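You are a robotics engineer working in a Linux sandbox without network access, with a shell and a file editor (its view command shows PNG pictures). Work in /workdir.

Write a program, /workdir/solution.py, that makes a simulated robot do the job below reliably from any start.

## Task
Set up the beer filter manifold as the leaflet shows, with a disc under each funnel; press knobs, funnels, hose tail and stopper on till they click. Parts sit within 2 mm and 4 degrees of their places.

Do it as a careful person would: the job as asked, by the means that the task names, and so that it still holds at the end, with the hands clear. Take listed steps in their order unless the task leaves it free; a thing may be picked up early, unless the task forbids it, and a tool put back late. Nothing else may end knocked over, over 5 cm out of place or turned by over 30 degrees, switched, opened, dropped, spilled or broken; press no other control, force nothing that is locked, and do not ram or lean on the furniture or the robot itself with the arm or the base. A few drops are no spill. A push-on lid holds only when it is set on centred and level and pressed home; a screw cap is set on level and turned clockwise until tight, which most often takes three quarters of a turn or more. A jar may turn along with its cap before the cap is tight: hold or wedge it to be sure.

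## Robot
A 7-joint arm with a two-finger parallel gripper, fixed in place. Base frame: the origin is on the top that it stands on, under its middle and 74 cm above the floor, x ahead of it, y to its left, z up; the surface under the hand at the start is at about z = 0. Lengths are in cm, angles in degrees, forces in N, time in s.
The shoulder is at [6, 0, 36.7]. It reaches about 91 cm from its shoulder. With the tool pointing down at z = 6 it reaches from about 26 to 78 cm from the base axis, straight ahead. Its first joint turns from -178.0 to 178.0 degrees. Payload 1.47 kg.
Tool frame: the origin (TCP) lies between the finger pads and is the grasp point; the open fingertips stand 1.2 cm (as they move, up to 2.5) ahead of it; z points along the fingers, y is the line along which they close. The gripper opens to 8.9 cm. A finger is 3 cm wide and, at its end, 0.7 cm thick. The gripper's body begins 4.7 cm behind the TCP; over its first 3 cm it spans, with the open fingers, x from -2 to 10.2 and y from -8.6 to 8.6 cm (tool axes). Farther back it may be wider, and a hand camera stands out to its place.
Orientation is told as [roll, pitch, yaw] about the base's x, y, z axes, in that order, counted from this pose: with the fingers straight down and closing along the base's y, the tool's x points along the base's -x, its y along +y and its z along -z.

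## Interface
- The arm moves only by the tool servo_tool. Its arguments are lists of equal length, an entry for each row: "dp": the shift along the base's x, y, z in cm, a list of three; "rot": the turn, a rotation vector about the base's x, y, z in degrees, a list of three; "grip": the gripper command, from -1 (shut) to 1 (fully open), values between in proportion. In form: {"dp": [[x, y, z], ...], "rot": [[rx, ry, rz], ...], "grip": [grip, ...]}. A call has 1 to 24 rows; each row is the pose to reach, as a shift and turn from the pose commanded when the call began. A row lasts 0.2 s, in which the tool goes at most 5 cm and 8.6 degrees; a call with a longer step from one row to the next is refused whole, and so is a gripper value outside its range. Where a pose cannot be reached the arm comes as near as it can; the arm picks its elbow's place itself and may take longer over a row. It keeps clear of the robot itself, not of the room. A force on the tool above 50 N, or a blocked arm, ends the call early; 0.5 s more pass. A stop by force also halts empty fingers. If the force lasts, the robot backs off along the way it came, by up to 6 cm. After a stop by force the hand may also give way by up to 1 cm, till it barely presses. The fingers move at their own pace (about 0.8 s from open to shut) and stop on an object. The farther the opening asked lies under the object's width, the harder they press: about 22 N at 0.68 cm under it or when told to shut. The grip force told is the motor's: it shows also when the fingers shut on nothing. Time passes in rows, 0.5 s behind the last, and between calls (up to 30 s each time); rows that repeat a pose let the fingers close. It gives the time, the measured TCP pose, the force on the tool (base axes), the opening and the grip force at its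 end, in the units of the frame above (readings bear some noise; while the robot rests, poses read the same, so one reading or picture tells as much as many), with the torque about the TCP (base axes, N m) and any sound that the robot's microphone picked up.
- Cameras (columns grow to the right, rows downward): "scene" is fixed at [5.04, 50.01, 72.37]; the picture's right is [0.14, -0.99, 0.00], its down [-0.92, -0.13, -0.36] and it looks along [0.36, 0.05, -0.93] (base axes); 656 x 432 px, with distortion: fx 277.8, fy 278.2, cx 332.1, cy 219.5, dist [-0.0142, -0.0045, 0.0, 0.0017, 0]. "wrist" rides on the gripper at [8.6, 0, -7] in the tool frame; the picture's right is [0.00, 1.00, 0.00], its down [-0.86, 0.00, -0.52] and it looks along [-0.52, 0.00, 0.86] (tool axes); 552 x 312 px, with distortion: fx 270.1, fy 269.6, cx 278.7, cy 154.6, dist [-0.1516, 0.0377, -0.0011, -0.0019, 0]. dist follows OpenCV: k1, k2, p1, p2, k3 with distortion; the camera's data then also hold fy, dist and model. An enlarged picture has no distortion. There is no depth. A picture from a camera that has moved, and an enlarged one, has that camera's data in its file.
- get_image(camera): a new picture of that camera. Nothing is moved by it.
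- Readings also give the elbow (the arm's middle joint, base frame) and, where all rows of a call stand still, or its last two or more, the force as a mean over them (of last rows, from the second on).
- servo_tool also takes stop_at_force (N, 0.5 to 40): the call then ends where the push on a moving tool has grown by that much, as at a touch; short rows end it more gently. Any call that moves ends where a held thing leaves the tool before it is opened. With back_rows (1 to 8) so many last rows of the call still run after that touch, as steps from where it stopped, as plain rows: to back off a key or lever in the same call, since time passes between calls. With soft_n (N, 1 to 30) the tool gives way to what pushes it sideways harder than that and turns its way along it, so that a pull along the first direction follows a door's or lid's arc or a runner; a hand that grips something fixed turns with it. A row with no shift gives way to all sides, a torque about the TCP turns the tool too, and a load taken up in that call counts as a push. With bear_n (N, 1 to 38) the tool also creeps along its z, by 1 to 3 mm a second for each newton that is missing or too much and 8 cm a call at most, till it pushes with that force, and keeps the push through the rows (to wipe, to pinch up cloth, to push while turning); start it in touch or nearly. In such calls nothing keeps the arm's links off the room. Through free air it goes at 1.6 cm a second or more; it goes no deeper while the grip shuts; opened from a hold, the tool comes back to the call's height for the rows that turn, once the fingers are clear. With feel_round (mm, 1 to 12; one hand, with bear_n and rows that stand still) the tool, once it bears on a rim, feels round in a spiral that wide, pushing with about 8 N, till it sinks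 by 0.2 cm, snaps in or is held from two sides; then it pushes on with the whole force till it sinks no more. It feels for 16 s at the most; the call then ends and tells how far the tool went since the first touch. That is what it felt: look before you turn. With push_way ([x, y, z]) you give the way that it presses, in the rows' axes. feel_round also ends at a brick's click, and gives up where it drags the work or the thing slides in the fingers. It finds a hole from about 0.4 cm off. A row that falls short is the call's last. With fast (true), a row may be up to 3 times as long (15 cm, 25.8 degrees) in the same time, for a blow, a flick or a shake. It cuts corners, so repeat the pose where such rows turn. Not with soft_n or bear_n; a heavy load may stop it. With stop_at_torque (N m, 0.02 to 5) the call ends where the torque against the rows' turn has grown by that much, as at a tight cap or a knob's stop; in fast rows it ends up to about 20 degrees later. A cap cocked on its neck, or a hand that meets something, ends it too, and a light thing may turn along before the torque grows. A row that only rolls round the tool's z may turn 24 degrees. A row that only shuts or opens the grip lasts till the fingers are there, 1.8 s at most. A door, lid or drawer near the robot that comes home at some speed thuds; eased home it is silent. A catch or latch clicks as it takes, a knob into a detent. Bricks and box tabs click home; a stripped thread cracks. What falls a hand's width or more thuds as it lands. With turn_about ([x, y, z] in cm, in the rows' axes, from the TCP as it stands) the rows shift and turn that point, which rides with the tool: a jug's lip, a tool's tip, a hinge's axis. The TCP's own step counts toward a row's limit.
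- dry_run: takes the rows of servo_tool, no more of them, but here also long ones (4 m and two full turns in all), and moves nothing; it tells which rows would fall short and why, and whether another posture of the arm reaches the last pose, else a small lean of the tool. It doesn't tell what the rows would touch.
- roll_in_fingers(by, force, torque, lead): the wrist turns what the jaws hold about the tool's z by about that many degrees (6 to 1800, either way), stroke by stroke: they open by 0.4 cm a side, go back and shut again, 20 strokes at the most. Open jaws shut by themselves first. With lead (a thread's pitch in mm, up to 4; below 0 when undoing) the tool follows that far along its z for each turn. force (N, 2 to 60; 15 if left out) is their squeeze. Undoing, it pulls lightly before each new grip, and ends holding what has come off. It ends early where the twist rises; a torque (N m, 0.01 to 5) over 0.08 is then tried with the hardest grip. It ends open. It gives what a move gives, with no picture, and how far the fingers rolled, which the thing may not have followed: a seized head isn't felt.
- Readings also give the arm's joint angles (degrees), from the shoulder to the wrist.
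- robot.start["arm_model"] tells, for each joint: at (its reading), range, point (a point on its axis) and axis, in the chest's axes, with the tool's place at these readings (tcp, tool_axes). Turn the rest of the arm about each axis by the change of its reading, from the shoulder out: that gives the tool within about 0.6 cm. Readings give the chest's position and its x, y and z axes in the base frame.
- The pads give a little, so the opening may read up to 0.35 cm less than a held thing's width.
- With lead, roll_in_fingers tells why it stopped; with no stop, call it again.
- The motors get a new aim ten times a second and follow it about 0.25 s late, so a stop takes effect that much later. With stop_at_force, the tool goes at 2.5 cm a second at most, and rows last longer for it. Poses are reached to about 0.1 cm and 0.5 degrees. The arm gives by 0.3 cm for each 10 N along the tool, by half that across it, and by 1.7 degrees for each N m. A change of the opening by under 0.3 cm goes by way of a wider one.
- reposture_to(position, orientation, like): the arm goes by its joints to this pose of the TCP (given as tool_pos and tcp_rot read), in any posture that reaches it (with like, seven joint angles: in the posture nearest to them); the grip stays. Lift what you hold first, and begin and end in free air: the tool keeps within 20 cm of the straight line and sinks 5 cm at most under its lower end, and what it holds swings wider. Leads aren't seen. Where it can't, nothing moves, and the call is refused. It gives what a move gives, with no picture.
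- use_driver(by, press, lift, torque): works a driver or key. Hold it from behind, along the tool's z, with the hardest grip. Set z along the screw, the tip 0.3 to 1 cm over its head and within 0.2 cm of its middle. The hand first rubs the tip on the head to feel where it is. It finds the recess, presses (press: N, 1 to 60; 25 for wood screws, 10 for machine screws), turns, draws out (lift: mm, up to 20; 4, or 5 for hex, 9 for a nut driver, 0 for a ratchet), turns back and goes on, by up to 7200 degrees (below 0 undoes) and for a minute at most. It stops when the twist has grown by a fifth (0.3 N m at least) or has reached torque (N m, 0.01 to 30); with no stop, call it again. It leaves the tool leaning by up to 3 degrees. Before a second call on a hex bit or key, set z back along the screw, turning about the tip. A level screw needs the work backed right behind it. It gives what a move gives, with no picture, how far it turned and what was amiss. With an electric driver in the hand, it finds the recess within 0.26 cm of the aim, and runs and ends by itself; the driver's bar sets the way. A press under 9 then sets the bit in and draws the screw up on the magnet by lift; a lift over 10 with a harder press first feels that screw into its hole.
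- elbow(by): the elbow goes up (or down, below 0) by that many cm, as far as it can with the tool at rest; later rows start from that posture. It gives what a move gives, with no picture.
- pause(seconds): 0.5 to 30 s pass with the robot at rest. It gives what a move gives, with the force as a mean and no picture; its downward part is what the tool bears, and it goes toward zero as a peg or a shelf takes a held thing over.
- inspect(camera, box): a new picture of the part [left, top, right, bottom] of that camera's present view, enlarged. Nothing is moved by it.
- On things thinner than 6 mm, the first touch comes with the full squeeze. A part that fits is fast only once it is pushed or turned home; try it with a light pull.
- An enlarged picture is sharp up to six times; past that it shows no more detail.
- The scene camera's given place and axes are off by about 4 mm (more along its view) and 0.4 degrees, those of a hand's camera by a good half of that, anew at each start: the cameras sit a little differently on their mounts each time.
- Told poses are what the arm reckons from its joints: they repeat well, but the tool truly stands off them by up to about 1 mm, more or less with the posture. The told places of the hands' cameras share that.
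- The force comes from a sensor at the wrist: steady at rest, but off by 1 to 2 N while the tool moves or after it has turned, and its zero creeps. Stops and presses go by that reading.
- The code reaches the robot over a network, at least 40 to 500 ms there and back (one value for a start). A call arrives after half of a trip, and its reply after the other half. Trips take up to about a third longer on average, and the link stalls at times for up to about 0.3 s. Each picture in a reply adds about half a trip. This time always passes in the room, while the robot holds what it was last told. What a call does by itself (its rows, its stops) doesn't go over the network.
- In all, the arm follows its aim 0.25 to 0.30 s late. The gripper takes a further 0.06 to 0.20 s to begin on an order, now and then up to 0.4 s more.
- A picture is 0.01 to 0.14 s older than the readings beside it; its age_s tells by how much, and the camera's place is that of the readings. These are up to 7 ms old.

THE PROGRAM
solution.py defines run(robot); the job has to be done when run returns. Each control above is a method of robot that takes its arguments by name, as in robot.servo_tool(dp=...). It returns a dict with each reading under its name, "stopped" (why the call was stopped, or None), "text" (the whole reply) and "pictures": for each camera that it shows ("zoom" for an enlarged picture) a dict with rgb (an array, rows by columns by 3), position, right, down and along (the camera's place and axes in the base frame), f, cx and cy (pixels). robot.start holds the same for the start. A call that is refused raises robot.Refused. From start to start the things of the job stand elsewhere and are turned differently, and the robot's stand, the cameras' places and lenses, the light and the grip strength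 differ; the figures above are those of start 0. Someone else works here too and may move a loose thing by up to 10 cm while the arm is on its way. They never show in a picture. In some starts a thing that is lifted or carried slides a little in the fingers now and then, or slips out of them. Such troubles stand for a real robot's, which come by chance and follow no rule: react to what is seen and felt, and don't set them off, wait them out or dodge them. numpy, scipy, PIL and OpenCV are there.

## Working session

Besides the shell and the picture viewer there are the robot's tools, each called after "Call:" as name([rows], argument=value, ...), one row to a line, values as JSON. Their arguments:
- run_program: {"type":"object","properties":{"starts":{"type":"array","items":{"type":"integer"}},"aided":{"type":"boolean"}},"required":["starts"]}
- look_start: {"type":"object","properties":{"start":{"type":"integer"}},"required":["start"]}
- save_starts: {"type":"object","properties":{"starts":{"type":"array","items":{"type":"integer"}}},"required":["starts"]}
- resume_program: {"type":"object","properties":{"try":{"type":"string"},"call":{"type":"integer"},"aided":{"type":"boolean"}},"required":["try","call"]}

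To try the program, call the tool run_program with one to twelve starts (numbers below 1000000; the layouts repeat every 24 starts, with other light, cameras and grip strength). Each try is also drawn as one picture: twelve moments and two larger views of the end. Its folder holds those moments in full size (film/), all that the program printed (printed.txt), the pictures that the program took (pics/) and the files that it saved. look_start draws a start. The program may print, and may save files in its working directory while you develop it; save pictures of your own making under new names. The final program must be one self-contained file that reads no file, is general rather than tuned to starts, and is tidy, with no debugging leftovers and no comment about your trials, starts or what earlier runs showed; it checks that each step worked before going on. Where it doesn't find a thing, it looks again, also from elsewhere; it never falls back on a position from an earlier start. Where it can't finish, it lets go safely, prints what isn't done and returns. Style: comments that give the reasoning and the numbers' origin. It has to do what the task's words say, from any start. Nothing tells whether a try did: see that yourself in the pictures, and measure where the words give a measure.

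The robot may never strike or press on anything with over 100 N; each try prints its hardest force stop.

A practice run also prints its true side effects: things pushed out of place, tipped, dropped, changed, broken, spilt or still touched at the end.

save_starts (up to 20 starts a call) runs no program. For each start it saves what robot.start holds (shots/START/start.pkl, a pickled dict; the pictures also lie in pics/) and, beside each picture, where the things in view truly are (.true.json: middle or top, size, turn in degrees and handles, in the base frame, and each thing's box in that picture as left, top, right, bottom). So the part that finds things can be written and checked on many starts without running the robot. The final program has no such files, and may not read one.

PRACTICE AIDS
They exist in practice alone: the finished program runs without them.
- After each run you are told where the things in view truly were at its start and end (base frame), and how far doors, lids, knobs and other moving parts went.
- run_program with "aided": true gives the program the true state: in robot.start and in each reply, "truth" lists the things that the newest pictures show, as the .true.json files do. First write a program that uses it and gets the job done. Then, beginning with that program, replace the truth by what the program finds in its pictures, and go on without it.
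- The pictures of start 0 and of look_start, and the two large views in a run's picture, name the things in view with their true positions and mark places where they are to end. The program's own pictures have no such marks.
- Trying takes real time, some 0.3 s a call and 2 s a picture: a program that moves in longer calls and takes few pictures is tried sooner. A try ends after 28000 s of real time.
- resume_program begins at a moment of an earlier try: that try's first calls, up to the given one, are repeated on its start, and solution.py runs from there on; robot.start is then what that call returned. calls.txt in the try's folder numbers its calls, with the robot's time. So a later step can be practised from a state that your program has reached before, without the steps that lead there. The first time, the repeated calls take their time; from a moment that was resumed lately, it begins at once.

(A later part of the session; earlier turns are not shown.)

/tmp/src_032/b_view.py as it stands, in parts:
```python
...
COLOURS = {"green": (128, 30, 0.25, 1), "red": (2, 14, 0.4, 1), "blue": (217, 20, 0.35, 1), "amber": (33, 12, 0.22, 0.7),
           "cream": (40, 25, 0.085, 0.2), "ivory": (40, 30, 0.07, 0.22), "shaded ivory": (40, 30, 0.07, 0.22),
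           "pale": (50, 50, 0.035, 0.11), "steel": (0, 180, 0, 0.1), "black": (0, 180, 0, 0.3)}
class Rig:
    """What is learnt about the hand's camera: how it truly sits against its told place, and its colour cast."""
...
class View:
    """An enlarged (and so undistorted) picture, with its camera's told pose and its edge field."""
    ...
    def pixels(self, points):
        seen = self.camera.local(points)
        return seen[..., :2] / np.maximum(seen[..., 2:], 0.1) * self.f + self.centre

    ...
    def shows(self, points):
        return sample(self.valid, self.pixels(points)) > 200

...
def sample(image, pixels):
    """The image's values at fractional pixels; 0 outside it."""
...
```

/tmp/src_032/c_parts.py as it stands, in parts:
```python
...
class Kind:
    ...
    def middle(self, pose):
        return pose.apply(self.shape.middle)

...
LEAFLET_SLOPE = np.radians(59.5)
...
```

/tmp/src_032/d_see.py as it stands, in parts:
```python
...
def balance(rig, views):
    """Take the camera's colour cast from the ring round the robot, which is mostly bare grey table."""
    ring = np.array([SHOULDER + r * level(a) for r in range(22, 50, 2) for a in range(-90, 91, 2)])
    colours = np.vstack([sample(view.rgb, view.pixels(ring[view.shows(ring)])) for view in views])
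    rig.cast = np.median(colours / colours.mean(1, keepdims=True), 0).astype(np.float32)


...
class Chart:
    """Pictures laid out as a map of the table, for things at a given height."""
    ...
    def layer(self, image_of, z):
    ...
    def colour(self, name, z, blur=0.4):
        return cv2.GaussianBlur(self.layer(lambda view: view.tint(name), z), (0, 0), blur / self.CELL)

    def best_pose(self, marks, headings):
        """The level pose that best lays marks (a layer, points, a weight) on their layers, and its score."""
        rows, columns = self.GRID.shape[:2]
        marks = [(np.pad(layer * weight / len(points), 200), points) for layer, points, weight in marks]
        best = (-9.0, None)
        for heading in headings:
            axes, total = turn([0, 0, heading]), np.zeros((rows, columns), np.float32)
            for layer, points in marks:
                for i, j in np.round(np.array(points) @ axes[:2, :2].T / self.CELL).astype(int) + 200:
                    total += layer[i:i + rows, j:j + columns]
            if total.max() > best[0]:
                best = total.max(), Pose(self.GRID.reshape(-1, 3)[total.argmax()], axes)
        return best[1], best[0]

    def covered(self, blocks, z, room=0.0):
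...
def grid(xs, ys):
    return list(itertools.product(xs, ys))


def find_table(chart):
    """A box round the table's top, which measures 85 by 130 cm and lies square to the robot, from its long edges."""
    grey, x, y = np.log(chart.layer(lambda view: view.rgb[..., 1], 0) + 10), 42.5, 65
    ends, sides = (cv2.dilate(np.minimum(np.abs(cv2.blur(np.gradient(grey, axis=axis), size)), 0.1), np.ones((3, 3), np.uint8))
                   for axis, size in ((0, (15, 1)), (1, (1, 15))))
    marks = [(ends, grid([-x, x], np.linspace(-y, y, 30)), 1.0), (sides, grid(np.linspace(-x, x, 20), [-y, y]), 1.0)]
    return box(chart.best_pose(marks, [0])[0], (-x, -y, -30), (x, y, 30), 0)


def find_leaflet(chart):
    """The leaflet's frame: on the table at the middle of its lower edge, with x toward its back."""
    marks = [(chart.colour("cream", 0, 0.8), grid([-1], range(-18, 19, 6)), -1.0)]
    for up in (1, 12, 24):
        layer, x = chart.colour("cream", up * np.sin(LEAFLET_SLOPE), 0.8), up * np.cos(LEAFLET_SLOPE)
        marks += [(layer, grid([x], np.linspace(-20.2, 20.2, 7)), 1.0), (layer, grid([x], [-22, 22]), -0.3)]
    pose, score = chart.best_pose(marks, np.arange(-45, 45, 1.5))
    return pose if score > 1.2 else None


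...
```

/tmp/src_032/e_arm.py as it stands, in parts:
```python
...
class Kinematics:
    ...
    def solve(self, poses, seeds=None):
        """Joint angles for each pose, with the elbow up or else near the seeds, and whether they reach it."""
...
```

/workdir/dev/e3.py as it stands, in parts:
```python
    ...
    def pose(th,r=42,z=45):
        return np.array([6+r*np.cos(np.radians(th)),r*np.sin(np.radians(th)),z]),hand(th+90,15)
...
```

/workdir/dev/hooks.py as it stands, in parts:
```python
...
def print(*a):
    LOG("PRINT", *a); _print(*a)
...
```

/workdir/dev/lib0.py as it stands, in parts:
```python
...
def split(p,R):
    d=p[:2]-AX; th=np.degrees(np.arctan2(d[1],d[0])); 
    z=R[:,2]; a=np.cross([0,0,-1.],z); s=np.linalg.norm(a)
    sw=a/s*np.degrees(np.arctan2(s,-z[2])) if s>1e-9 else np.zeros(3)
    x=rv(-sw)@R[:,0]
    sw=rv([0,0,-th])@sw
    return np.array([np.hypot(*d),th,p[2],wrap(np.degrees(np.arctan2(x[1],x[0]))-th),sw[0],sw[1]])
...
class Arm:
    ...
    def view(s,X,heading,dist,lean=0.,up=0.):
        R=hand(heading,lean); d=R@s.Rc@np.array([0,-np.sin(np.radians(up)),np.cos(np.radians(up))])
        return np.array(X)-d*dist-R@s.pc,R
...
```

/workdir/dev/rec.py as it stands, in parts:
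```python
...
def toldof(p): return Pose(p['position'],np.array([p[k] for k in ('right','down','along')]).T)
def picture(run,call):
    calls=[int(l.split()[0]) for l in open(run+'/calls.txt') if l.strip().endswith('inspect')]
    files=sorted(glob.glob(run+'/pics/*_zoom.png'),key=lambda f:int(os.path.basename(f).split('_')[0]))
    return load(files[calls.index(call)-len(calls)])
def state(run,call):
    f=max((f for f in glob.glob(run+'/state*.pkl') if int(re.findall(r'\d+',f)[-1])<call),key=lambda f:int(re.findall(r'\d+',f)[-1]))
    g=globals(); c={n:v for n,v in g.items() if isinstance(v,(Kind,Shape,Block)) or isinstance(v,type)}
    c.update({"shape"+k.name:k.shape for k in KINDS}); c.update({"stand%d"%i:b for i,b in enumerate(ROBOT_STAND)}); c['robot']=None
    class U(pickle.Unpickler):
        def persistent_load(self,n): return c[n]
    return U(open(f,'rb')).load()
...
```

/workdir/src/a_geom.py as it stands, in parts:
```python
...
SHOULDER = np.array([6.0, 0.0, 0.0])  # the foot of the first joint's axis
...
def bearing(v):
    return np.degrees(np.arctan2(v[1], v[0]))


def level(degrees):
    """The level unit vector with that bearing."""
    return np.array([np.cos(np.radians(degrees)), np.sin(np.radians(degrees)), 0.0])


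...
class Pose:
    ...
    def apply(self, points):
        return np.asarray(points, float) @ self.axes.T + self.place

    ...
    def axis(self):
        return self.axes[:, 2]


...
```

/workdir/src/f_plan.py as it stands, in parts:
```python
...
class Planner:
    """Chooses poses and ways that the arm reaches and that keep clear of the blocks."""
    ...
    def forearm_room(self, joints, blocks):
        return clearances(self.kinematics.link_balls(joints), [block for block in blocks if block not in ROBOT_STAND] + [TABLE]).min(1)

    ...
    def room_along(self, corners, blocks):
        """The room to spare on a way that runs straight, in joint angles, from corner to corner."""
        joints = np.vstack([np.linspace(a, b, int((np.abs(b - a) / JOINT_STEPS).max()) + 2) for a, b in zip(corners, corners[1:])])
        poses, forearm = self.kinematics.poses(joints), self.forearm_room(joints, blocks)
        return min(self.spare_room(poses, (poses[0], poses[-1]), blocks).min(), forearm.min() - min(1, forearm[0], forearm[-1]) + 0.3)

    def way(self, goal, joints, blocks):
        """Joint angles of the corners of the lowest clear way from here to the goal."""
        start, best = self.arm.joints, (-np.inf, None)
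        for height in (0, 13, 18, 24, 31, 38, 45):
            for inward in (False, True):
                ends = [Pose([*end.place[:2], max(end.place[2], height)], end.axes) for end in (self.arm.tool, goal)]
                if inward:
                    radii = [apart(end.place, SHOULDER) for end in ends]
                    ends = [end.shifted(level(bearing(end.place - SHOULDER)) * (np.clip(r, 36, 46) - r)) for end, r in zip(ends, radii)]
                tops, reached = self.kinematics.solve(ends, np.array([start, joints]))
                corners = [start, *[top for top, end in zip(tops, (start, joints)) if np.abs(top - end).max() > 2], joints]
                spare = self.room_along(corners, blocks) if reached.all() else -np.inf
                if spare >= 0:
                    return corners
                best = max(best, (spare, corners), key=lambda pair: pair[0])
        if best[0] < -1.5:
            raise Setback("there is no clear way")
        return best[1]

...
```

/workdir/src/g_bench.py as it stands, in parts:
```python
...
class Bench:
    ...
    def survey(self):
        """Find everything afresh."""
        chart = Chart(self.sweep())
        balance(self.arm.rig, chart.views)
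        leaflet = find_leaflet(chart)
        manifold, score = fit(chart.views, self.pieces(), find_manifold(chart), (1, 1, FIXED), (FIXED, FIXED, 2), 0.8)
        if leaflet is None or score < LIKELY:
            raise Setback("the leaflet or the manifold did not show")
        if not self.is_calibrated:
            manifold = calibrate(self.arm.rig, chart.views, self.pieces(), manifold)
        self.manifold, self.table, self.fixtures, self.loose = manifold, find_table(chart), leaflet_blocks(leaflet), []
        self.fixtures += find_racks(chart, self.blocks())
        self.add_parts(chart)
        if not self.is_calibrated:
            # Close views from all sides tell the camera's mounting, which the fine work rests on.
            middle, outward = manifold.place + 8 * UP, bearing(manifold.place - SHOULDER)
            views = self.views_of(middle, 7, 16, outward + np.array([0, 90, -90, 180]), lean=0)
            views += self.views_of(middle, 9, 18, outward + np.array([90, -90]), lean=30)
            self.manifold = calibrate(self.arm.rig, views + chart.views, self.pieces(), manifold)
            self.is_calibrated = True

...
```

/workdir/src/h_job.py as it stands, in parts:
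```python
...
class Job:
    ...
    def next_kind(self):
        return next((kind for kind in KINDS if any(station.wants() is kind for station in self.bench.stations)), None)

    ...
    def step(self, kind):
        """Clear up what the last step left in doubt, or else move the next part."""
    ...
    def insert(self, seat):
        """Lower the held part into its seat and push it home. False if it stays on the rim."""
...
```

```bash
cd /workdir && python dev/brief.py runs/033_start3{0,1,2,3} | cut -c1-260 | awk '!(/no clear way/ && seen[$0 ~ /no clear/]++>1)' | head -120; head -8 runs/033_start30/log.txt | cut -c1-700; grep -h unmoved runs/033_start3*/log.txt | awk '{gsub(/[\[\],]/,""); print $(NF-5), $(NF-2), $(NF-1), $NF}' | sort -n | awk 'NR<6 {print} {if($2>a)a=$2; if($3>b)b=$3; if($4>c)c=$4} END {print a,b,c}'
```

```text
===== runs/033_start30
   #48 PRINT Looking again, as there is nowhere to look from. 
   #52 PRINT Looking again, as there is no clear way. 
   #56 PRINT Looking again, as there is no clear way. 
   #108 PRINT Stopped, as a valve knob could not be put on. 
   #110 PRINT Not done: the valve knob on the left valve. 
   #110 PRINT Not done: the valve knob on the middle valve. 
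   #110 PRINT Not done: the valve knob on the right valve. 
   #110 PRINT Not done: the hose tail on the red port. 
   #110 PRINT Not done: the stopper on the black port. 
   #110 PRINT Not done: the filter head on the left socket. 
   #110 PRINT Not done: the disc on the left socket. 
   #110 PRINT Not done: the funnel on the left socket. 
   #110 PRINT Not done: the lid on the left socket. 
   #110 PRINT Not done: the filter head on the middle socket. 
   #110 PRINT Not done: the disc on the middle socket. 
   #110 PRINT Not done: the funnel on the middle socket. 
   #110 PRINT Not done: the lid on the middle socket. 
   #110 PRINT Not done: the filter head on the right socket. 
   #110 PRINT Not done: the disc on the right socket. 
   #110 PRINT Not done: the funnel on the right socket. 
   #110 PRINT Not done: the lid on the right socket. 
   #110 END (169s)
===== runs/033_start31
   #74 found 17; weak: tail[50.6, -12.6, 1.0]:0.64t90 
#134 PLAN valve knob [13.56, 53.35, 0.0] t0 -> right valve a-13 w2.4 tip [0.52, 0.52] gaps 5.96 0.5
   #168 PRINT Looking again, as the valve knob is not home. 
   #179 PRESSED ['snap'] 
#186 PLAN hose tail [50.61, -12.61, 1.05] t90 -> [7.41, 40.43, 1.04] a-90 w2.1 tip [-0.55, 1.5] gaps 0.25 7.51
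   #207 carry True len 118.91 of 67.74 s 18.3 calls 4 dj 57.87 
#211 PLAN hose tail [7.4, 40.39, 1.04] t90 -> red port a-55 w2.1 tip [0.0, 2.1] gaps 2.47 0.23
#280 PLAN filter head [13.62, -31.56, 0.0] t0 -> left socket a0 w4.8 tip [0.0, 3.48] gaps 3.99 2.48
   #283 check filter head False 0.16 dz 1.09 off 1.06 tilt 7.73 views 1 
   #303 carry True len 93.7 of 60.8 s 15.8 calls 4 dj 59.0 
#314 PLAN filter head [44.49, -30.15, 0.0] t0 -> middle socket a0 w4.8 tip [0.0, 3.48] gaps 5.31 2.49
   #318 check filter head False 0.17 dz -0.11 off 1.32 tilt 4.99 views 1 
   #336 carry True len 59.21 of 52.21 s 10.7 calls 3 dj 33.5 
#344 PLAN filter head [30.76, -39.89, 0.0] t0 -> right socket a-6 w4.8 tip [-0.12, 3.48] gaps 5.68 2.51
   #347 check filter head False 0.27 dz 1.52 off 0.91 tilt 8.22 views 1 
   #362 carry True len 63.36 of 49.31 s 10.9 calls 3 dj 29.55 
#370 PLAN disc [30.94, -9.12, 1.8] t0 -> left socket a0 w4.0 tip [0.0, -0.9] gaps 0.3 4.77
   #373 check disc False 0.0 dz 0.36 off 0.06 tilt 4.55 views 1 
   #388 carry True len 49.1 of 37.38 s 9.2 calls 3 dj 37.4 
   #421 SQUARED 
#422 PLAN disc [31.48, -17.11, 1.8] t0 -> middle socket a0 w4.0 tip [0.0, -0.9] gaps 0.3 4.24
   #425 check disc False 0.0 dz 0.28 off 0.05 tilt 5.22 views 1 
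   #443 carry True len 47.03 of 36.08 s 9.4 calls 3 dj 31.1 
   #478 SQUARED 
#479 PLAN disc [31.99, -25.11, 1.8] t0 -> right socket a-6 w4.0 tip [-0.12, -0.84] gaps 0.3 4.08
   #482 check disc False 0.0 dz 0.24 off 0.17 tilt 0.33 views 1 
   #504 SQUARED 
   #505 check disc True 0.94 dz -0.09 off 0.12 tilt 0.47 views 1 
#505 PLAN funnel [27.81, 46.42, 0.0] t0 -> left socket a0 w5.6 tip [0.0, 4.3] gaps 4.74 6.23
   #508 check funnel False -0.0 dz -0.43 off 0.04 tilt 0.88 views 1 
#536 PLAN funnel [55.26, 42.55, 0.0] t0 -> middle socket a0 w5.6 tip [0.0, 4.3] gaps 4.23 5.09
   #539 check funnel False -0.0 dz -0.21 off 0.02 tilt 0.4 views 1 
#566 PLAN funnel [55.8, 55.19, 0.0] t0 -> right socket a6 w5.6 tip [-0.44, 4.25] gaps 8.04 4.05
   #571 check funnel False 0.0 dz -0.07 off 0.02 tilt 0.14 views 1 
   #571 check disc False 0.92 dz 0.32 off 0.09 tilt 4.36 views 1 
   #574 check funnel False 0.0 dz -0.31 off 0.02 tilt 1.9 views 1 
   #574 check disc True 0.95 dz -0.06 off 0.09 tilt 1.61 views 1 
#602 PLAN lid [45.24, 11.43, 0.0] t0 -> left socket a0 w1.6 tip [0.0, 1.15] gaps 3.93 5.12
   #605 check lid False 0.01 dz -0.15 off 0.08 tilt 8.59 views 1 
#629 PLAN lid [37.73, 49.98, 0.0] t0 -> middle socket a0 w1.6 tip [0.0, 1.15] gaps 7.26 4.98
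   #632 check lid False 0.0 dz -0.46 off 0.16 tilt 3.88 views 1 
#661 PLAN lid [35.71, 67.0, 0.0] t0 -> right socket a6 w1.6 tip [0.06, 1.25] gaps 29.0 4.11
   #664 check lid False 0.0 dz -0.61 off 0.04 tilt 0.82 views 1 
   #712 END (959s)
===== runs/033_start32
   #73 found 17; weak:  
#107 PLAN valve knob [44.34, 28.59, 0.0] t0 -> middle valve a0 w2.4 tip [0.0, 0.25] gaps 3.11 0.53
   #127 carry True len 27.95 of 27.43 s 10.6 calls 3 dj 47.02 
#198 PLAN stopper [51.53, -26.47, 0.0] t0 -> black port a0 w2.1 tip [0.0, 1.55] gaps 2.88 0.38
   #225 check stopper False 0.62 dz 0.73 off 0.06 tilt 4.0 views 1 
   #225 PRINT Looking again, as the stopper is not home. 
#231 PLAN filter head [28.32, -5.72, 0.0] t0 -> left socket a0 w4.8 tip [0.0, 3.48] gaps 4.88 2.4
   #234 check filter head False 0.14 dz 1.49 off 0.81 tilt 7.61 views 1 
#258 PLAN filter head [46.83, -39.2, 0.0] t0 -> middle socket a0 w4.8 tip [0.0, 3.48] gaps 4.22 2.68
   #261 check filter head False 0.13 dz 1.38 off 1.16 tilt 7.35 views 1 
#289 PLAN filter head [15.17, -30.75, 0.0] t0 -> right socket a0 w4.8 tip [0.0, 3.48] gaps 3.68 2.44
   #292 check filter head False 0.18 dz 1.35 off 1.59 tilt 11.9 views 1 
   #305 STOPPED stopped in row 24: the held thing left the tool; the commanded pose is now the measured one [32.47, -0.97, 14.04] [0.0, -0.2, -0.1] 0.0 
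   #305 PRINT Looking again, as it slipped out of the fingers. 
   #312 check filter head False 0.13 dz 1.41 off 2.49 tilt 3.7 views 2 
   #321 look_round [43.49, 10.99, 5.6] gone [] new [] 
   #331 look_round [32.47, -0.97, 14.04] gone [] new [('filter head', [33.5, -17.7, 2.6], 0, np.float64(0.55))] 
#331 PLAN filter head [33.45, -17.75, 0.0] t0 -> right socket a0 w4.8 tip [0.0, 3.48] gaps 2.28 2.47
   #335 check filter head False 0.07 dz 1.27 off 0.91 tilt 3.64 views 1 
   #340 look none 
   #341 PRINT Looking again, as the filter head is not where it was. 
   #351 look_round [33.45, -17.75, 2.65] gone [] new [('filter head', [33.4, -19.7, 2.7], 180, np.float64(0.83))] 
#351 PLAN filter head [33.41, -19.76, 5.32] t179 -> [4.59, -40.47, 0.89] a135 w1.6 tip [-0.32, 1.78] gaps 1.04 10.94
#373 PLAN filter head [4.62, -40.56, 0.86] t69 -> right socket a-55 w4.8 tip [-1.02, 3.91] gaps 8.47 1.16
#373 PLAN filter head [4.62, -40.56, 0.86] t69 -> right socket a-55 w4.8 tip [-1.02, 3.91] gaps 8.47 1.16
#373 PLAN filter head [4.62, -40.56, 0.86] t69 -> right socket a-55 w4.8 tip [-1.02, 3.91] gaps 8.47 1.16
#373 PLAN filter head [4.62, -40.56, 0.86] t69 -> right socket a-55 w4.8 tip [-1.02, 3.91] gaps 8.47 1.16
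#373 PLAN filter head [4.62, -40.56, 0.86] t69 -> right socket a-55 w4.8 tip [-1.02, 3.91] gaps 8.47 1.16
#373 PLAN filter head [4.62, -40.56, 0.86] t69 -> right socket a-55 w4.8 tip [-1.02, 3.91] gaps 8.47 1.16
#373 PLAN filter head [4.62, -40.56, 0.86] t69 -> right socket a-55 w4.8 tip [-1.02, 3.91] gaps 8.47 1.16
#373 PLAN filter head [4.62, -40.56, 0.86] t69 -> right socket a-55 w4.8 tip [-1.02, 3.91] gaps 8.47 1.16
#373 PLAN filter head [4.62, -40.56, 0.86] t69 -> right socket a-55 w4.8 tip [-1.02, 3.91] gaps 8.47 1.16
#373 PLAN filter head [4.62, -40.56, 0.86] t69 -> right socket a-55 w4.8 tip [-1.02, 3.91] gaps 8.47 1.16
#373 PLAN filter head [4.62, -40.56, 0.86] t69 -> right socket a-55 w4.8 tip [-1.02, 3.91] gaps 8.47 1.16
#373 PLAN filter head [4.62, -40.56, 0.86] t69 -> right socket a-55 w4.8 tip [-1.02, 3.91] gaps 8.47 1.16
   #373 PRINT Stopped, as a filter head could not be put on. 
   #375 PRINT Not done: the disc on the left socket. 
   #375 PRINT Not done: the funnel on the left socket. 
   #375 PRINT Not done: the lid on the left socket. 
   #375 PRINT Not done: the disc on the middle socket. 
   #375 PRINT Not done: the funnel on the middle socket. 
   #375 PRINT Not done: the lid on the middle socket. 
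   #375 PRINT Not done: the filter head on the right socket. 
   #375 PRINT Not done: the disc on the right socket. 
   #375 PRINT Not done: the funnel on the right socket. 
   #375 PRINT Not done: the lid on the right socket. 
   #375 END (740s)
===== runs/033_start33
   #74 found 17; weak:  
#103 PLAN valve knob [48.94, 36.62, 0.0] t0 -> middle valve a0 w2.4 tip [0.0, 0.25] gaps 2.71 0.81
   #114 look none 
[   1    1s #1] survey
[ 110   46s #48] PRINT Looking again, as there is nowhere to look from.
[ 110   46s #48] survey
[ 125   79s #52] PRINT Looking again, as there is no clear way.
[ 125   79s #52] survey
[ 128   82s #56] PRINT Looking again, as there is no clear way.
[ 128   82s #56] survey
[ 131   84s #60] PRINT Looking again, as there is no clear way.
0.56 0.43 0.11 0.01
0.6 0.19 0.03 0.09
0.6 0.41 0.14 0.08
0.64 0.42 0.12 0.0
0.64 0.62 0.29 0.2
0.62 0.29 0.3
```

```bash
cd /workdir && cat > /tmp/t.py <<'PY'
exec(open('/workdir/dev/rec.py').read())
job=state('runs/033_start30',49); b=job.bench
print(b.manifold.place,bearing(b.manifold.axes[:,0]),b.table.pose.place,[ (bl.pose.place.round(1),bl.half.round(1)) for bl in b.fixtures])
print([(t.kind.name,t.middle.round(1).tolist()) for t in b.loose], job.arm.joints, job.arm.tool.place)
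PY
OMP_NUM_THREADS=1 python /tmp/t.py; sed -n 1,14p runs/033_start30/log.txt | cut -c1-200; python - <<'PY'
import cv2,glob
a=cv2.imread('/workdir/runs/033_start30/film.png'); print(a.shape)
PY
```

```text
[ 2.80262781e+01  7.15006554e+00 -6.01431416e-07] -86.93840511872658 [26.  8.  0.] [(array([-12.9,  60.6,  14.8]), array([17.8, 21.1,  1. ])), (array([-6.8, 58.1,  7.5]), array([ 7.5, 21.1,  7.5])), (array([-9.5, 59.2,  2.5]), array([10.5, 21.1,  2.5])), (array([  8. ,  64.4, 100. ]), array([ 10., 200., 100.])), (array([48.8, -4.4,  1.8]), array([10.8,  2. ,  1.8])), (array([48.8, -4.4,  0.2]), array([10.8,  3.2,  0.2])), (array([ 39.2, -23.2,   1.2]), array([5.6, 2. , 1.2])), (array([ 39.2, -23.2,   0.2]), array([5.6, 3.2, 0.2])), (array([ 28.7, -34.1,   0.9]), array([1.6, 1.6, 0.9])), (array([ 28.7, -26. ,   0.9]), array([1.6, 1.6, 0.9])), (array([ 28.7, -18. ,   0.9]), array([1.6, 1.6, 0.9]))]
[('funnel', [22.5, 56.7, 3.4]), ('funnel', [26.0, 33.2, 3.4]), ('lid', [56.7, 47.3, 1.4]), ('lid', [40.9, 17.4, 1.4]), ('lid', [20.3, 45.0, 1.5]), ('disc', [28.7, -34.1, 2.1]), ('disc', [28.7, -26.0, 2.1]), ('disc', [28.7, -18.0, 2.1]), ('valve knob', [44.6, 37.4, 1.0]), ('valve knob', [45.4, 45.5, 1.0]), ('hose tail', [31.8, -28.5, 1.1]), ('filter head', [26.0, -45.1, 2.6]), ('filter head', [50.1, -31.7, 2.6]), ('filter head', [39.2, -19.3, 2.6]), ('stopper', [42.3, -3.1, 1.6])] [  94.4  -13.6    2.6  112.    18.2   85.6 -103. ] [-6.29 38.09 45.03]
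[   1    1s #1] survey
[ 110   46s #48] PRINT Looking again, as there is nowhere to look from.
[ 110   46s #48] survey
[ 125   79s #52] PRINT Looking again, as there is no clear way.
[ 125   79s #52] survey
[ 128   82s #56] PRINT Looking again, as there is no clear way.
[ 128   82s #56] survey
[ 131   84s #60] PRINT Looking again, as there is no clear way.
[ 131   84s #60] survey
[ 134   87s #64] PRINT Looking again, as there is no clear way.
[ 134   87s #64] survey
[ 137   90s #68] PRINT Looking again, as there is no clear way.
[ 137   90s #68] survey
[ 140   93s #72] PRINT Looking again, as there is no clear way.
(1000, 1280, 3)
```

Call:
look_start(start=30)

```text
t: 0.0
tool_pos: [45.47, -8.65, 35.84]
tcp_rot: [0.0, 0.0, 0.0]
contact_force: [0.0, 0.0, 0.0]
torque: [0.0, 0.0, 0.0]
finger_gap: 8.89
grip_force: 0.1
joint angles: [-99.6, -50.4, 64.5, 122.5, 44.2, 86.5, 130.1]
elbow: [14.19, 20.11, 57.09]
chest position: [-0.0, 0.03, 36.69]
chest axes: [[1.0, 0.0, 0.0], [0.0, 1.0, 0.0], [0.0, 0.0, 1.0]]
pictures: runs/034_start30/pics/000_scene.png, runs/034_start30/pics/000_wrist.png
```

```bash
cd /workdir && cat > /tmp/t.py <<'PY'
exec(open('/workdir/dev/rec.py').read())
run='runs/033_start30'; job=state(run,49); rig=job.arm.rig
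calls=[int(l.split()[0]) for l in open(run+'/calls.txt') if l.strip().endswith('inspect')]
views=[View(p,toldof(p),rig) for p in (picture(run,c) for c in calls if c<48)]
print(len(views),rig.cast)
ch=Chart(views)
im=np.dstack([ch.layer(lambda v:v.rgb[...,c],0) for c in (2,1,0)])[::-1,::-1]
a=(np.dstack([ch.colour('cream',z,0.8)[::-1,::-1] for z in (0.9,10,20.7)])*255)
out=np.vstack([np.clip(im*1.3,0,255),a]).astype(np.uint8)
cv2.imwrite('/tmp/a.png',cv2.resize(out,None,fx=2,fy=2))
PY
OMP_NUM_THREADS=1 python /tmp/t.py
```

```text
19 [1.0194478 1.0301538 0.9504553]
```

View /tmp/a.png

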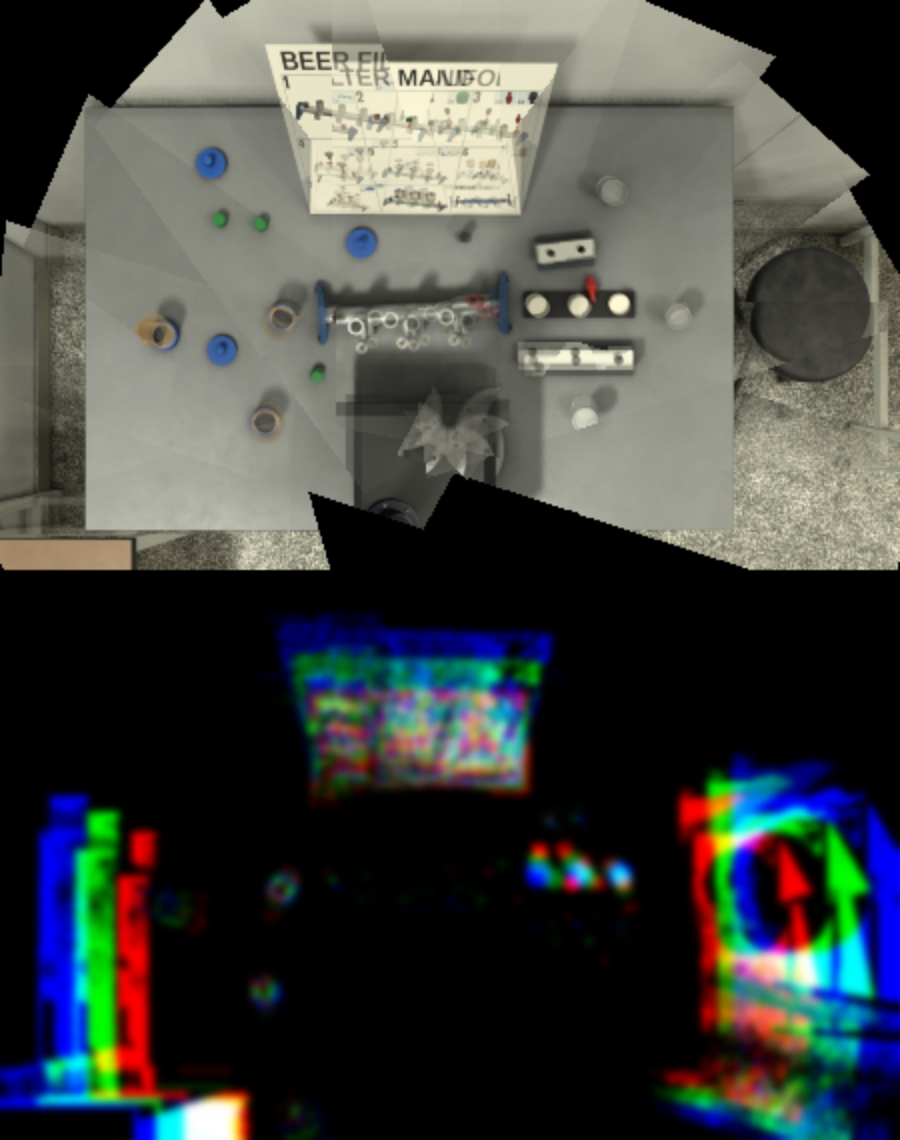

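```bash
cd /workdir && cat dev/t1.py; for d in runs/*; do n=$(grep -c 'inspect$' $d/calls.txt 2>/dev/null); p=$(ls $d/pics/*_zoom.png 2>/dev/null | wc -l); echo -n "${d#runs/}:$n/$p "; done; echo; ls shots | tr '\n' ' '; df -h . | tail -1
```

```text
exec(open('/workdir/dev/off.py').read())
_b=best_of
ALL=[]
def best_of(*a,**k):
    r=_b(*a,**k); ALL.extend(r); return r
if __name__=='__main__':
  ims=[]
  for s in map(int,sys.argv[1:]):
    t0=time.time(); rig,V=getviews(s); ch=Chart(V); T=truth(s)
    TB=find_table(ch); print(TB.pose.place[:2],end=" "); L=find_leaflet(ch); M=find_manifold(ch); st=manifold_stations()
    pieces=[p for x in st for p in x.pieces(Pose())]
    M2,sc=fit(V,pieces,M,[1,1,.3],[.2,.2,2],0.8); M2.place[2]=0; M2=calibrate(rig,V,pieces,M2); sc=match(V,[(a,M2@b) for a,b in pieces])
    tm=[t for t in T if t['name']=='filter manifold'][0]
    known=ROBOT_STAND+leaflet_blocks(L)+manifold_frame_blocks(M2)+[b for x in st for b in x.blocks(M2)]
    R=find_racks(ch,known)
    print(s,'leaf',L.place[:2].round(1),round(bearing(L.axes[:,0]),1),'man',(M.place-M2.place)[:2].round(1),(M2.place-tm['centre'])[:2].round(2),round(wrap(bearing(M2.axes[:,0])-tm['yaw']),1),round(sc,2),'racks',[(b.pose.place[:2].round(1).tolist(),round(bearing(b.pose.axes[:,0]))) for b in R[::2]],round(time.time()-t0,1))
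    known+=R
    for kind,n in ((FUNNEL,3),(LID,3),(DISC,3),(KNOB,3),(TAIL,1),(HEAD,3),(STOPPER,1)):
        ALL.clear(); t0=time.time(); F=find_parts(ch,kind,n,TB,known)
        def err(f):
            d=[np.linalg.norm(f.middle-t['centre']) for t in T if t['name'].endswith(kind.name)]
            return '%.1f'%min(d) if d and min(d)<2 else str(f.middle.round(0))
        print(' |',kind.name[-4:],' '.join('%.2f%s%s'%(f.score,'' if err(f)[0]=='0' or kind in(TAIL,STOPPER) else err(f),'t%d'%f.tilt if f.tilt>5 else '') for f in F),'(%.2f)'%max([0]+[a.score for a in ALL if all(apart(a.middle,f.middle)>3 for f in F) and is_free(a,known)]),'%.0fs'%(time.time()-t0),end='')
        for f in F[:n]:
            known+=f.blocks()+f.stand()
    print(flush=True)
002_start1:/0 003_start0:7/7 004_start0:20/20 005_start0:10/10 006_start0:14/14 007_start0:14/14 008_start3:16/16 008_start5:16/16 009_start0:4/4 010_start0:20/20 011_start1:20/20 011_start10:20/20 011_start11:20/20 011_start2:20/20 011_start3:20/20 011_start4:20/20 011_start5:20/20 011_start6:20/20 011_start7:20/20 011_start8:20/20 011_start9:20/20 012_start0:124/124 013_start0:12/12 014_start0:24/24 015_start0:26/26 016_start2:127/127 016_start3:213/213 016_start6:103/103 016_start7:133/133 017_start6:103/0 018_start6:103/0 019_start6:103/0 020_start6:103/0 021_start1:302/302 021_start4:162/162 021_start5:127/127 021_start8:116/116 022_start4:255/170 023_start10:136/136 023_start11:122/122 023_start29:121/121 023_start9:130/130 024_start10:82/16 025_start10:82/16 026_start10:82/16 027_start10:82/16 028_start10:72/6 029_start10:136/70 030_start10:108/42 031_start10:103/37 032_start24:225/225 032_start25:218/218 032_start26:237/237 032_start27:224/224 033_start30:50/50 033_start31:142/142 033_start32:89/89 033_start33:140/140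 034_start30:/0 
0 1 10 11 2 3 4 5 6 7 8 9 /dev/vda        252G  2.8G   79G   4% /
```

```bash
cd /workdir && cat > dev/sweeps.py <<'PY'
exec(open('/workdir/dev/rec.py').read())
def sweep_runs():
    out=[]
    for d in sorted(glob.glob('/workdir/runs/0*')):
        if int(d.split('/')[-1][:3])<16 or not os.path.exists(d+'/calls.txt'): continue
        n=sum(l.strip().endswith('inspect') for l in open(d+'/calls.txt'))
        if n>=19 and n==len(glob.glob(d+'/pics/*_zoom.png')): out.append(d)
    return sorted(glob.glob('/workdir/runs/011_*'))+out
def sweep_views(run):
    rig=Rig(); files=sorted(glob.glob(run+'/pics/*_zoom.png'),key=lambda f:int(os.path.basename(f).split('_')[0]))[:20]
    views=[View(p,toldof(p),rig) for p in map(load,files)]
    balance(rig,views); return rig,views
PY
cat > /tmp/t.py <<'PY'
exec(open('/workdir/dev/sweeps.py').read())
ims=[]
for run in sweep_runs():
    rig,V=sweep_views(run); ch=Chart(V); T=find_table(ch); L=find_leaflet(ch)
    ring=np.array([SHOULDER + r * level(a) for r in range(22, 50, 2) for a in range(-90, 91, 2)])
    base=np.median(np.vstack([sample(view.rgb, view.pixels(ring[view.shows(ring)])) for view in V]).mean(1))
    g=ch.layer(lambda v:v.rgb.mean(2),0.9)
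    def at(pts): 
        ij=np.round((L.apply(pts)[:,:2]-ch.GRID[0,0,:2])/ch.CELL).astype(int); return np.median(g[np.clip(ij[:,0],0,284),np.clip(ij[:,1],0,449)])/base
    print(run[-11:],'table',T.pose.place[:2].round(1),'leaf-table',(L.place-T.pose.place)[:2].round(1),round(bearing(L.axes[:,0]),1),'base',round(base),'in %.2f out %.2f'%(at([(0.6,y,0) for y in range(-18,19,2)]),at([(-1.5,y,0) for y in range(-18,19,2)])),flush=True)
PY
OMP_NUM_THREADS=1 python /tmp/t.py
```

```text
/011_start1 table [30.8 12.8] leaf-table [20.8 -2.4] 1.5 base 81 in 1.63 out 0.91
011_start10 table [30.4  2.8] leaf-table [21.6  0.4] 0.0 base 98 in 1.60 out 0.93
011_start11 table [30.8 12.8] leaf-table [21.6  0. ] -1.5 base 97 in 1.65 out 0.92
/011_start2 table [30.8 13.2] leaf-table [22.  0.] 0.0 base 105 in 1.49 out 0.91
/011_start3 table [ 31.2 -17.2] leaf-table [20.8  0.4] -1.5 base 94 in 1.08 out 0.66
/011_start4 table [31.2 13.2] leaf-table [20.4  1.2] -3.0 base 83 in 1.62 out 0.94
/011_start5 table [30.8  2.8] leaf-table [21.6 -2. ] -1.5 base 88 in 1.65 out 0.94
/011_start6 table [26.8  8. ] leaf-table [20.  -1.2] -1.5 base 77 in 1.57 out 0.92
/011_start7 table [30.8 12.8] leaf-table [22.  0.] -1.5 base 88 in 1.71 out 0.96
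/011_start8 table [30.8  2.8] leaf-table [21.6  0.4] 0.0 base 95 in 1.32 out 0.75
/011_start9 table [31.2 12.8] leaf-table [21.6  0.4] -1.5 base 107 in 1.59 out 0.91
/016_start2 table [30.8 13.2] leaf-table [22.  0.] -1.5 base 105 in 1.58 out 0.93
/016_start3 table [ 31.2 -17.2] leaf-table [20.8  0.4] -1.5 base 94 in 1.08 out 0.65
/016_start6 table [26.8  8. ] leaf-table [20.  -1.2] -1.5 base 77 in 1.62 out 0.95
/016_start7 table [30.8 12.8] leaf-table [22.  0.] -1.5 base 89 in 1.62 out 0.92
/021_start1 table [30.8 12.8] leaf-table [20.8 -2.4] 0.0 base 79 in 1.66 out 0.91
/021_start4 table [31.2 13.2] leaf-table [20.4  1.2] -3.0 base 84 in 1.59 out 0.91
/021_start5 table [30.8  2.8] leaf-table [21.6 -2. ] 0.0 base 88 in 1.58 out 0.90
/021_start8 table [30.8  2.8] leaf-table [21.6  0.4] 0.0 base 97 in 1.32 out 0.72
023_start10 table [30.4  2.8] leaf-table [21.6  0.4] 0.0 base 100 in 1.56 out 0.92
023_start11 table [30.8 12.4] leaf-table [21.6  0.4] -1.5 base 95 in 1.66 out 0.92
023_start29 table [30.   2.8] leaf-table [22.4 -2. ] -1.5 base 96 in 1.70 out 0.95
/023_start9 table [30.8 12.8] leaf-table [22.   0.4] -1.5 base 108 in 1.57 out 0.90
032_start24 table [26.8 22.8] leaf-table [18.  -1.6] 0.0 base 98 in 1.54 out 0.96
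032_start25 table [30.4 12.8] leaf-table [20.8 -2.4] 1.5 base 81 in 1.66 out 0.92
032_start26 table [30.8 12.8] leaf-table [21.6  0.4] -1.5 base 76 in 1.62 out 0.91
032_start27 table [ 31.2 -17.2] leaf-table [21.2  0.8] -1.5 base 97 in 1.37 out 0.84
033_start30 table [26.4  8. ] leaf-table [-48.4  56.4] -22.5 base 99 in 0.63 out 0.77
033_start31 table [31.2 12.8] leaf-table [21.2  0.4] -1.5 base 103 in 1.61 out 0.92
033_start32 table [30.4  3.2] leaf-table [21.6  0. ] 0.0 base 87 in 1.43 out 0.73
033_start33 table [30.8 13.2] leaf-table [21.6  0. ] -1.5 base 93 in 1.57 out 0.93
```

```bash
cd /workdir && python - <<'PY'
import sys; sys.path.insert(0,'dev'); from sub import sub
sub('d_see.py',('''def find_leaflet(chart):
    """The leaflet's frame: on the table at the middle of its lower edge, with x toward its back."""
    marks = [(chart.colour("cream", 0, 0.8), grid([-1], range(-18, 19, 6)), -1.0)]
    for up in (1, 12, 24):
        layer, x = chart.colour("cream", up * np.sin(LEAFLET_SLOPE), 0.8), up * np.cos(LEAFLET_SLOPE)
        marks += [(layer, grid([x], np.linspace(-20.2, 20.2, 7)), 1.0), (layer, grid([x], [-22, 22]), -0.3)]
    pose, score = chart.best_pose(marks, np.arange(-45, 45, 1.5))
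    return pose if score > 1.2 else None
''','''def find_leaflet(chart, table):
    """The leaflet's frame: on the table at the middle of its lower edge, with x toward its back.

    It faces the robot from the table's far half, and its border is some 1.7 times as light as what is round it.
    """
    far_half, along = chart.covered([table], 0) & (chart.GRID[..., 0] > table.pose.place[0]), range(-20, 21, 4)
    marks = [(chart.lightness(0.5) * far_half, grid([0.3], along), 2.0), (chart.lightness(0), grid([-0.8], along), -2.0)]
    for up in (4, 10, 16):
        layer, x = chart.lightness(up * np.sin(LEAFLET_SLOPE)), up * np.cos(LEAFLET_SLOPE)
        marks += [(layer, grid([x], [-20.2, 20.2]), 1.0), (layer, grid([x], [-22, 22]), -1.0)]
    pose, score = chart.best_pose(marks, np.arange(-30, 30, 1.5))
    return pose if score > 1.2 else None
'''),
('''    def best_pose(self, marks, headings):''','''    def lightness(self, z):
        """As a logarithm, so that a step in it is the same in sun and shade."""
        return np.log(self.layer(lambda view: view.rgb[..., 1], z) + 10)

    def best_pose(self, marks, headings):'''),
('''    grey, x, y = np.log(chart.layer(lambda view: view.rgb[..., 1], 0) + 10), 42.5, 65''','''    grey, x, y = chart.lightness(0), 42.5, 65'''))
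sub('b_view.py',('''           "cream": (40, 25, 0.085, 0.2), "ivory"''','''           "ivory"'''))
PY
cat > /tmp/t.py <<'PY'
exec(open('/workdir/dev/sweeps.py').read())
_bp=Chart.best_pose; S=[]
def bp(self,m,h):
    r=_bp(self,m,h); S[:]=[r,m,h]; return r
Chart.best_pose=bp
for run in sweep_runs():
    rig,V=sweep_views(run); ch=Chart(V); T=find_table(ch); ts=S[0][1]; L=find_leaflet(ch,T); (L,s),m,h=S
    m=[(m[0][0]*(np.linalg.norm(ch.GRID-L.place,axis=2)>5)*(np.abs(ch.GRID[...,0]-L.place[0])>3),*m[0][1:])]+m[1:]
    r=_bp(ch,m,h)
    print(run[-11:],'table %.3f'%ts,'leaf-table',(L.place-T.pose.place)[:2].round(1),round(bearing(L.axes[:,0]),1),'score %.2f second %.2f'%(s,r[1]),(r[0].place-L.place)[:2].round(),flush=True)
PY
OMP_NUM_THREADS=1 python /tmp/t.py &
cat > /tmp/t2.py <<'PY'
exec(open('/workdir/dev/rec.py').read())
job=state('runs/033_start32',374); b=job.bench; arm=job.arm; P=job.planner
print(arm.joints,arm.tool.place,arm.tool.axis.round(2),arm.tool.axes[:,0].round(2))
_ra=Planner.room_along
def ra(self,c,bl):
    r=_ra(self,c,bl); J=np.vstack([np.linspace(a,b_,20) for a,b_ in zip(c,c[1:])]); f=self.forearm_room(J,bl); print(round(r,1),'forearm',f.min().round(1),f.argmin(),[x.round().astype(int).tolist() for x in c[1:]]); return r
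Planner.room_along=ra
try: job.step(job.next_kind())
except Setback as e: print(e)
PY
OMP_NUM_THREADS=1 python /tmp/t2.py > /tmp/o2.txt 2>&1; wait; cat /tmp/o2.txt
```

```text
/011_start1 table 0.162 leaf-table [-54.8 -82.4] 1.5 score 4.63 second 4.63 [0. 0.]
011_start10 table 0.163 leaf-table [-54.4 -72. ] 0.0 score 4.78 second 4.78 [0. 0.]
011_start11 table 0.161 leaf-table [-54.8 -81.6] 0.0 score 4.70 second 4.70 [0. 0.]
/011_start2 table 0.158 leaf-table [-54.8 -81.6] 0.0 score 4.82 second 4.82 [0. 0.]
/011_start3 table 0.161 leaf-table [-54.8 -52.8] 0.0 score 4.91 second 4.91 [0. 0.]
/011_start4 table 0.160 leaf-table [-55.2 -82.4] 0.0 score 4.55 second 4.55 [0. 0.]
/011_start5 table 0.164 leaf-table [-54.4 -71.6] 0.0 score 4.76 second 4.76 [0. 0.]
/011_start6 table 0.163 leaf-table [-50.4 -76.8] 0.0 score 4.71 second 4.71 [0. 0.]
/011_start7 table 0.157 leaf-table [-54.8 -81.2] 0.0 score 4.65 second 4.65 [0. 0.]
/011_start8 table 0.173 leaf-table [-54.8 -71.2] 0.0 score 4.75 second 4.75 [0. 0.]
/011_start9 table 0.156 leaf-table [-55.2 -82.8] 0.0 score 4.81 second 4.81 [0. 0.]
/016_start2 table 0.158 leaf-table [-54.8 -81.6] 0.0 score 4.78 second 4.78 [0. 0.]
/016_start3 table 0.162 leaf-table [-54.8 -52.8] 0.0 score 4.86 second 4.86 [0. 0.]
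/016_start6 table 0.163 leaf-table [-50.4 -76.8] 0.0 score 4.70 second 4.70 [0. 0.]
/016_start7 table 0.158 leaf-table [-54.8 -81.2] 0.0 score 4.70 second 4.70 [0. 0.]
/021_start1 table 0.161 leaf-table [-54.4 -81.2] 0.0 score 4.63 second 4.63 [0. 0.]
/021_start4 table 0.161 leaf-table [-55.2 -82.8] -1.5 score 4.54 second 4.54 [0. 0.]
/021_start5 table 0.166 leaf-table [-54.4 -71.6] 0.0 score 4.79 second 4.79 [0. 0.]
/021_start8 table 0.172 leaf-table [-54.8 -71.2] 0.0 score 4.75 second 4.75 [0. 0.]
023_start10 table 0.163 leaf-table [-54.4 -72. ] 0.0 score 4.78 second 4.78 [0. 0.]
023_start11 table 0.160 leaf-table [-54.8 -81.2] 0.0 score 4.73 second 4.73 [0. 0.]
023_start29 table 0.166 leaf-table [-53.6 -71.6] 0.0 score 4.86 second 4.86 [0. 0.]
/023_start9 table 0.158 leaf-table [-54.4 -81.2] 0.0 score 4.81 second 4.81 [0. 0.]
032_start24 table 0.155 leaf-table [-50.8 -92.8] 0.0 score 4.86 second 4.86 [0. 0.]
032_start25 table 0.156 leaf-table [-54.4 -82.4] -1.5 score 4.64 second 4.64 [0. 0.]
032_start26 table 0.158 leaf-table [-54.4 -81.2] 0.0 score 4.67 second 4.67 [0. 0.]
032_start27 table 0.161 leaf-table [-55.2 -52. ] 0.0 score 4.87 second 4.87 [0. 0.]
033_start30 table 0.167 leaf-table [-50.4 -76.8] 0.0 score 4.77 second 4.77 [0. 0.]
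033_start31 table 0.156 leaf-table [-55.2 -82.8] 0.0 score 4.78 second 4.78 [0. 0.]
033_start32 table 0.170 leaf-table [-54.4 -73.2] 1.5 score 4.74 second 4.74 [0. 0.]
033_start33 table 0.160 leaf-table [-54.4 -81.6] 0.0 score 4.71 second 4.71 [0. 0.]
[ -87.4   90.    -2.    22.2   -2.6  132.9 -174.7] [  6.01 -44.82   8.47] [-0.09  0.9  -0.42] [0.14 0.43 0.89]
there is no clear way
```

```bash
cd /workdir && python - <<'PY'
import sys; sys.path.insert(0,'dev'); from sub import sub
sub('d_see.py',
('''        """As a logarithm, so that a step in it is the same in sun and shade."""
        return np.log(self.layer(lambda view: view.rgb[..., 1], z) + 10)
''','''        """As a logarithm, so that a step in it is the same in light and shade; about 0 on the table."""
        grey = np.log(self.layer(lambda view: view.rgb[..., 1], z) + 1)
        return np.clip(grey - np.median(grey[grey > 0]), -0.7, 0.7) * (grey > 0)
'''),
('''    marks = [(chart.lightness(0.5) * far_half, grid([0.3], along), 2.0),''','''    marks = [(chart.lightness(0.5) - 2 * ~far_half, grid([0.3], along), 2.0),'''))
sub('g_bench.py',
('''        leaflet = find_leaflet(chart)
''','''        table = find_table(chart)
        leaflet = find_leaflet(chart, table)
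'''),("manifold, find_table(chart), leaflet_blocks","manifold, table, leaflet_blocks"))
sub('f_plan.py',
('''                tops, reached = self.kinematics.solve(ends, np.array([start, joints]))
''','''                tops = self.kinematics.solve(ends, np.array([start, joints]))[0]  # as near as the arm comes will do
'''),("self.room_along(corners, blocks) if reached.all() else -np.inf","self.room_along(corners, blocks)"))
PY
OMP_NUM_THREADS=1 python /tmp/t.py &
OMP_NUM_THREADS=1 python /tmp/t2.py > /tmp/o2.txt 2>&1; wait; head -20 /tmp/o2.txt
```

```text
/011_start1 table 0.155 leaf-table [20.4 -3.2] 0.0 score 3.67 second 2.78 [0. 0.]
011_start10 table 0.157 leaf-table [21.6  0.8] 0.0 score 3.70 second 2.83 [0. 0.]
011_start11 table 0.152 leaf-table [21.2 -0.8] 0.0 score 3.42 second 2.53 [ 2. -0.]
/011_start2 table 0.150 leaf-table [22.4  0. ] 0.0 score 3.46 second 2.51 [0. 0.]
/011_start3 table 0.153 leaf-table [21.2  0. ] 0.0 score 3.27 second 2.69 [0. 0.]
/011_start4 table 0.157 leaf-table [20.8  0.8] -1.5 score 3.57 second 2.61 [-0.  0.]
/011_start5 table 0.157 leaf-table [22.  -2.4] 0.0 score 3.45 second 2.42 [0. 0.]
/011_start6 table 0.161 leaf-table [21.2 -1.6] 0.0 score 3.58 second 2.71 [0. 0.]
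/011_start7 table 0.149 leaf-table [22.4 -0.4] 0.0 score 3.83 second 2.79 [0. 0.]
/011_start8 table 0.166 leaf-table [22.   0.4] 0.0 score 3.88 second 3.15 [-0.  0.]
/011_start9 table 0.148 leaf-table [22.  0.] 0.0 score 3.57 second 2.73 [ 0. -0.]
/016_start2 table 0.150 leaf-table [22.4  0. ] 0.0 score 3.53 second 2.53 [ 0. -0.]
/016_start3 table 0.154 leaf-table [21.2  0. ] 0.0 score 3.24 second 2.70 [ 0. -0.]
/016_start6 table 0.162 leaf-table [21.2 -1.6] 0.0 score 3.62 second 2.68 [0. 0.]
/016_start7 table 0.149 leaf-table [22.4  0. ] 0.0 score 3.71 second 2.76 [ 0. -0.]
/021_start1 table 0.153 leaf-table [20.4 -3.2] 0.0 score 3.71 second 2.77 [0. 0.]
/021_start4 table 0.157 leaf-table [20.4  0.8] -1.5 score 3.58 second 2.66 [0. 0.]
/021_start5 table 0.157 leaf-table [22.  -2.4] 0.0 score 3.47 second 2.57 [0. 0.]
/021_start8 table 0.165 leaf-table [22.   0.4] 0.0 score 3.89 second 3.18 [-2.  0.]
023_start10 table 0.157 leaf-table [21.2  0.8] 0.0 score 3.68 second 2.81 [0. 0.]
023_start11 table 0.152 leaf-table [21.2 -0.8] 0.0 score 3.38 second 2.56 [4. 0.]
023_start29 table 0.161 leaf-table [22.4 -2. ] 0.0 score 3.37 second 2.51 [ 3. -1.]
/023_start9 table 0.149 leaf-table [21.6 -0.4] 0.0 score 3.50 second 2.64 [0. 0.]
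032_start24 table 0.150 leaf-table [18.4 -1.6] 0.0 score 3.34 second 2.50 [-0.  1.]
032_start25 table 0.149 leaf-table [21.2 -2. ] 0.0 score 3.66 second 2.71 [-0.  0.]
032_start26 table 0.151 leaf-table [22.  0.] 0.0 score 3.44 second 2.59 [ 1. -1.]
032_start27 table 0.155 leaf-table [21.6  0. ] 0.0 score 3.28 second 2.60 [0. 0.]
033_start30 table 0.166 leaf-table [20.8 -2. ] 0.0 score 3.39 second 2.52 [0. 0.]
033_start31 table 0.148 leaf-table [21.6  0. ] 0.0 score 3.61 second 2.73 [0. 0.]
033_start32 table 0.165 leaf-table [22.   0.4] 0.0 score 3.76 second 2.89 [-0.  0.]
033_start33 table 0.153 leaf-table [22.  0.] 0.0 score 3.85 second 2.94 [4. 0.]
[ -87.4   90.    -2.    22.2   -2.6  132.9 -174.7] [  6.01 -44.82   8.47] [-0.09  0.9  -0.42] [0.14 0.43 0.89]
-2.6 forearm 8.6 32 [[-90, 87, 7, 30, -10, 131, -170], [19, 8, 0, 137, -14, 47, -31]]
-2.6 forearm 8.6 32 [[-90, 87, 7, 30, -10, 131, -170], [19, 8, 0, 137, -14, 47, -31]]
-0.8 forearm 9.8 32 [[-91, 77, 8, 38, -9, 130, -170], [19, 8, 0, 137, -14, 47, -31]]
-0.8 forearm 9.8 32 [[-91, 77, 8, 38, -9, 130, -170], [19, 8, 0, 137, -14, 47, -31]]
0.3 forearm 10.3 32 [[-91, 71, 8, 42, -9, 133, -170], [20, 5, 0, 137, -13, 51, -32], [19, 8, 0, 137, -14, 47, -31]]
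Traceback (most recent call last):
  File "/workdir/src/e_arm.py", line 137, in run
    stopped = self.note(getattr(self.robot, control)(**arguments))["stopped"]
                        ~~~~~~~^^^^^^^^^^^^^^^^^^^^^
AttributeError: 'NoneType' object has no attribute 'reposture_to'

During handling of the above exception, another exception occurred:

Traceback (most recent call last):
  File "/tmp/t2.py", line 8, in <module>
    try: job.step(job.next_kind())
         ~~~~~~~~^^^^^^^^^^^^^^^^^
  File "/workdir/src/h_job.py", line 47, in step
    self.move(self.find(kind))
```

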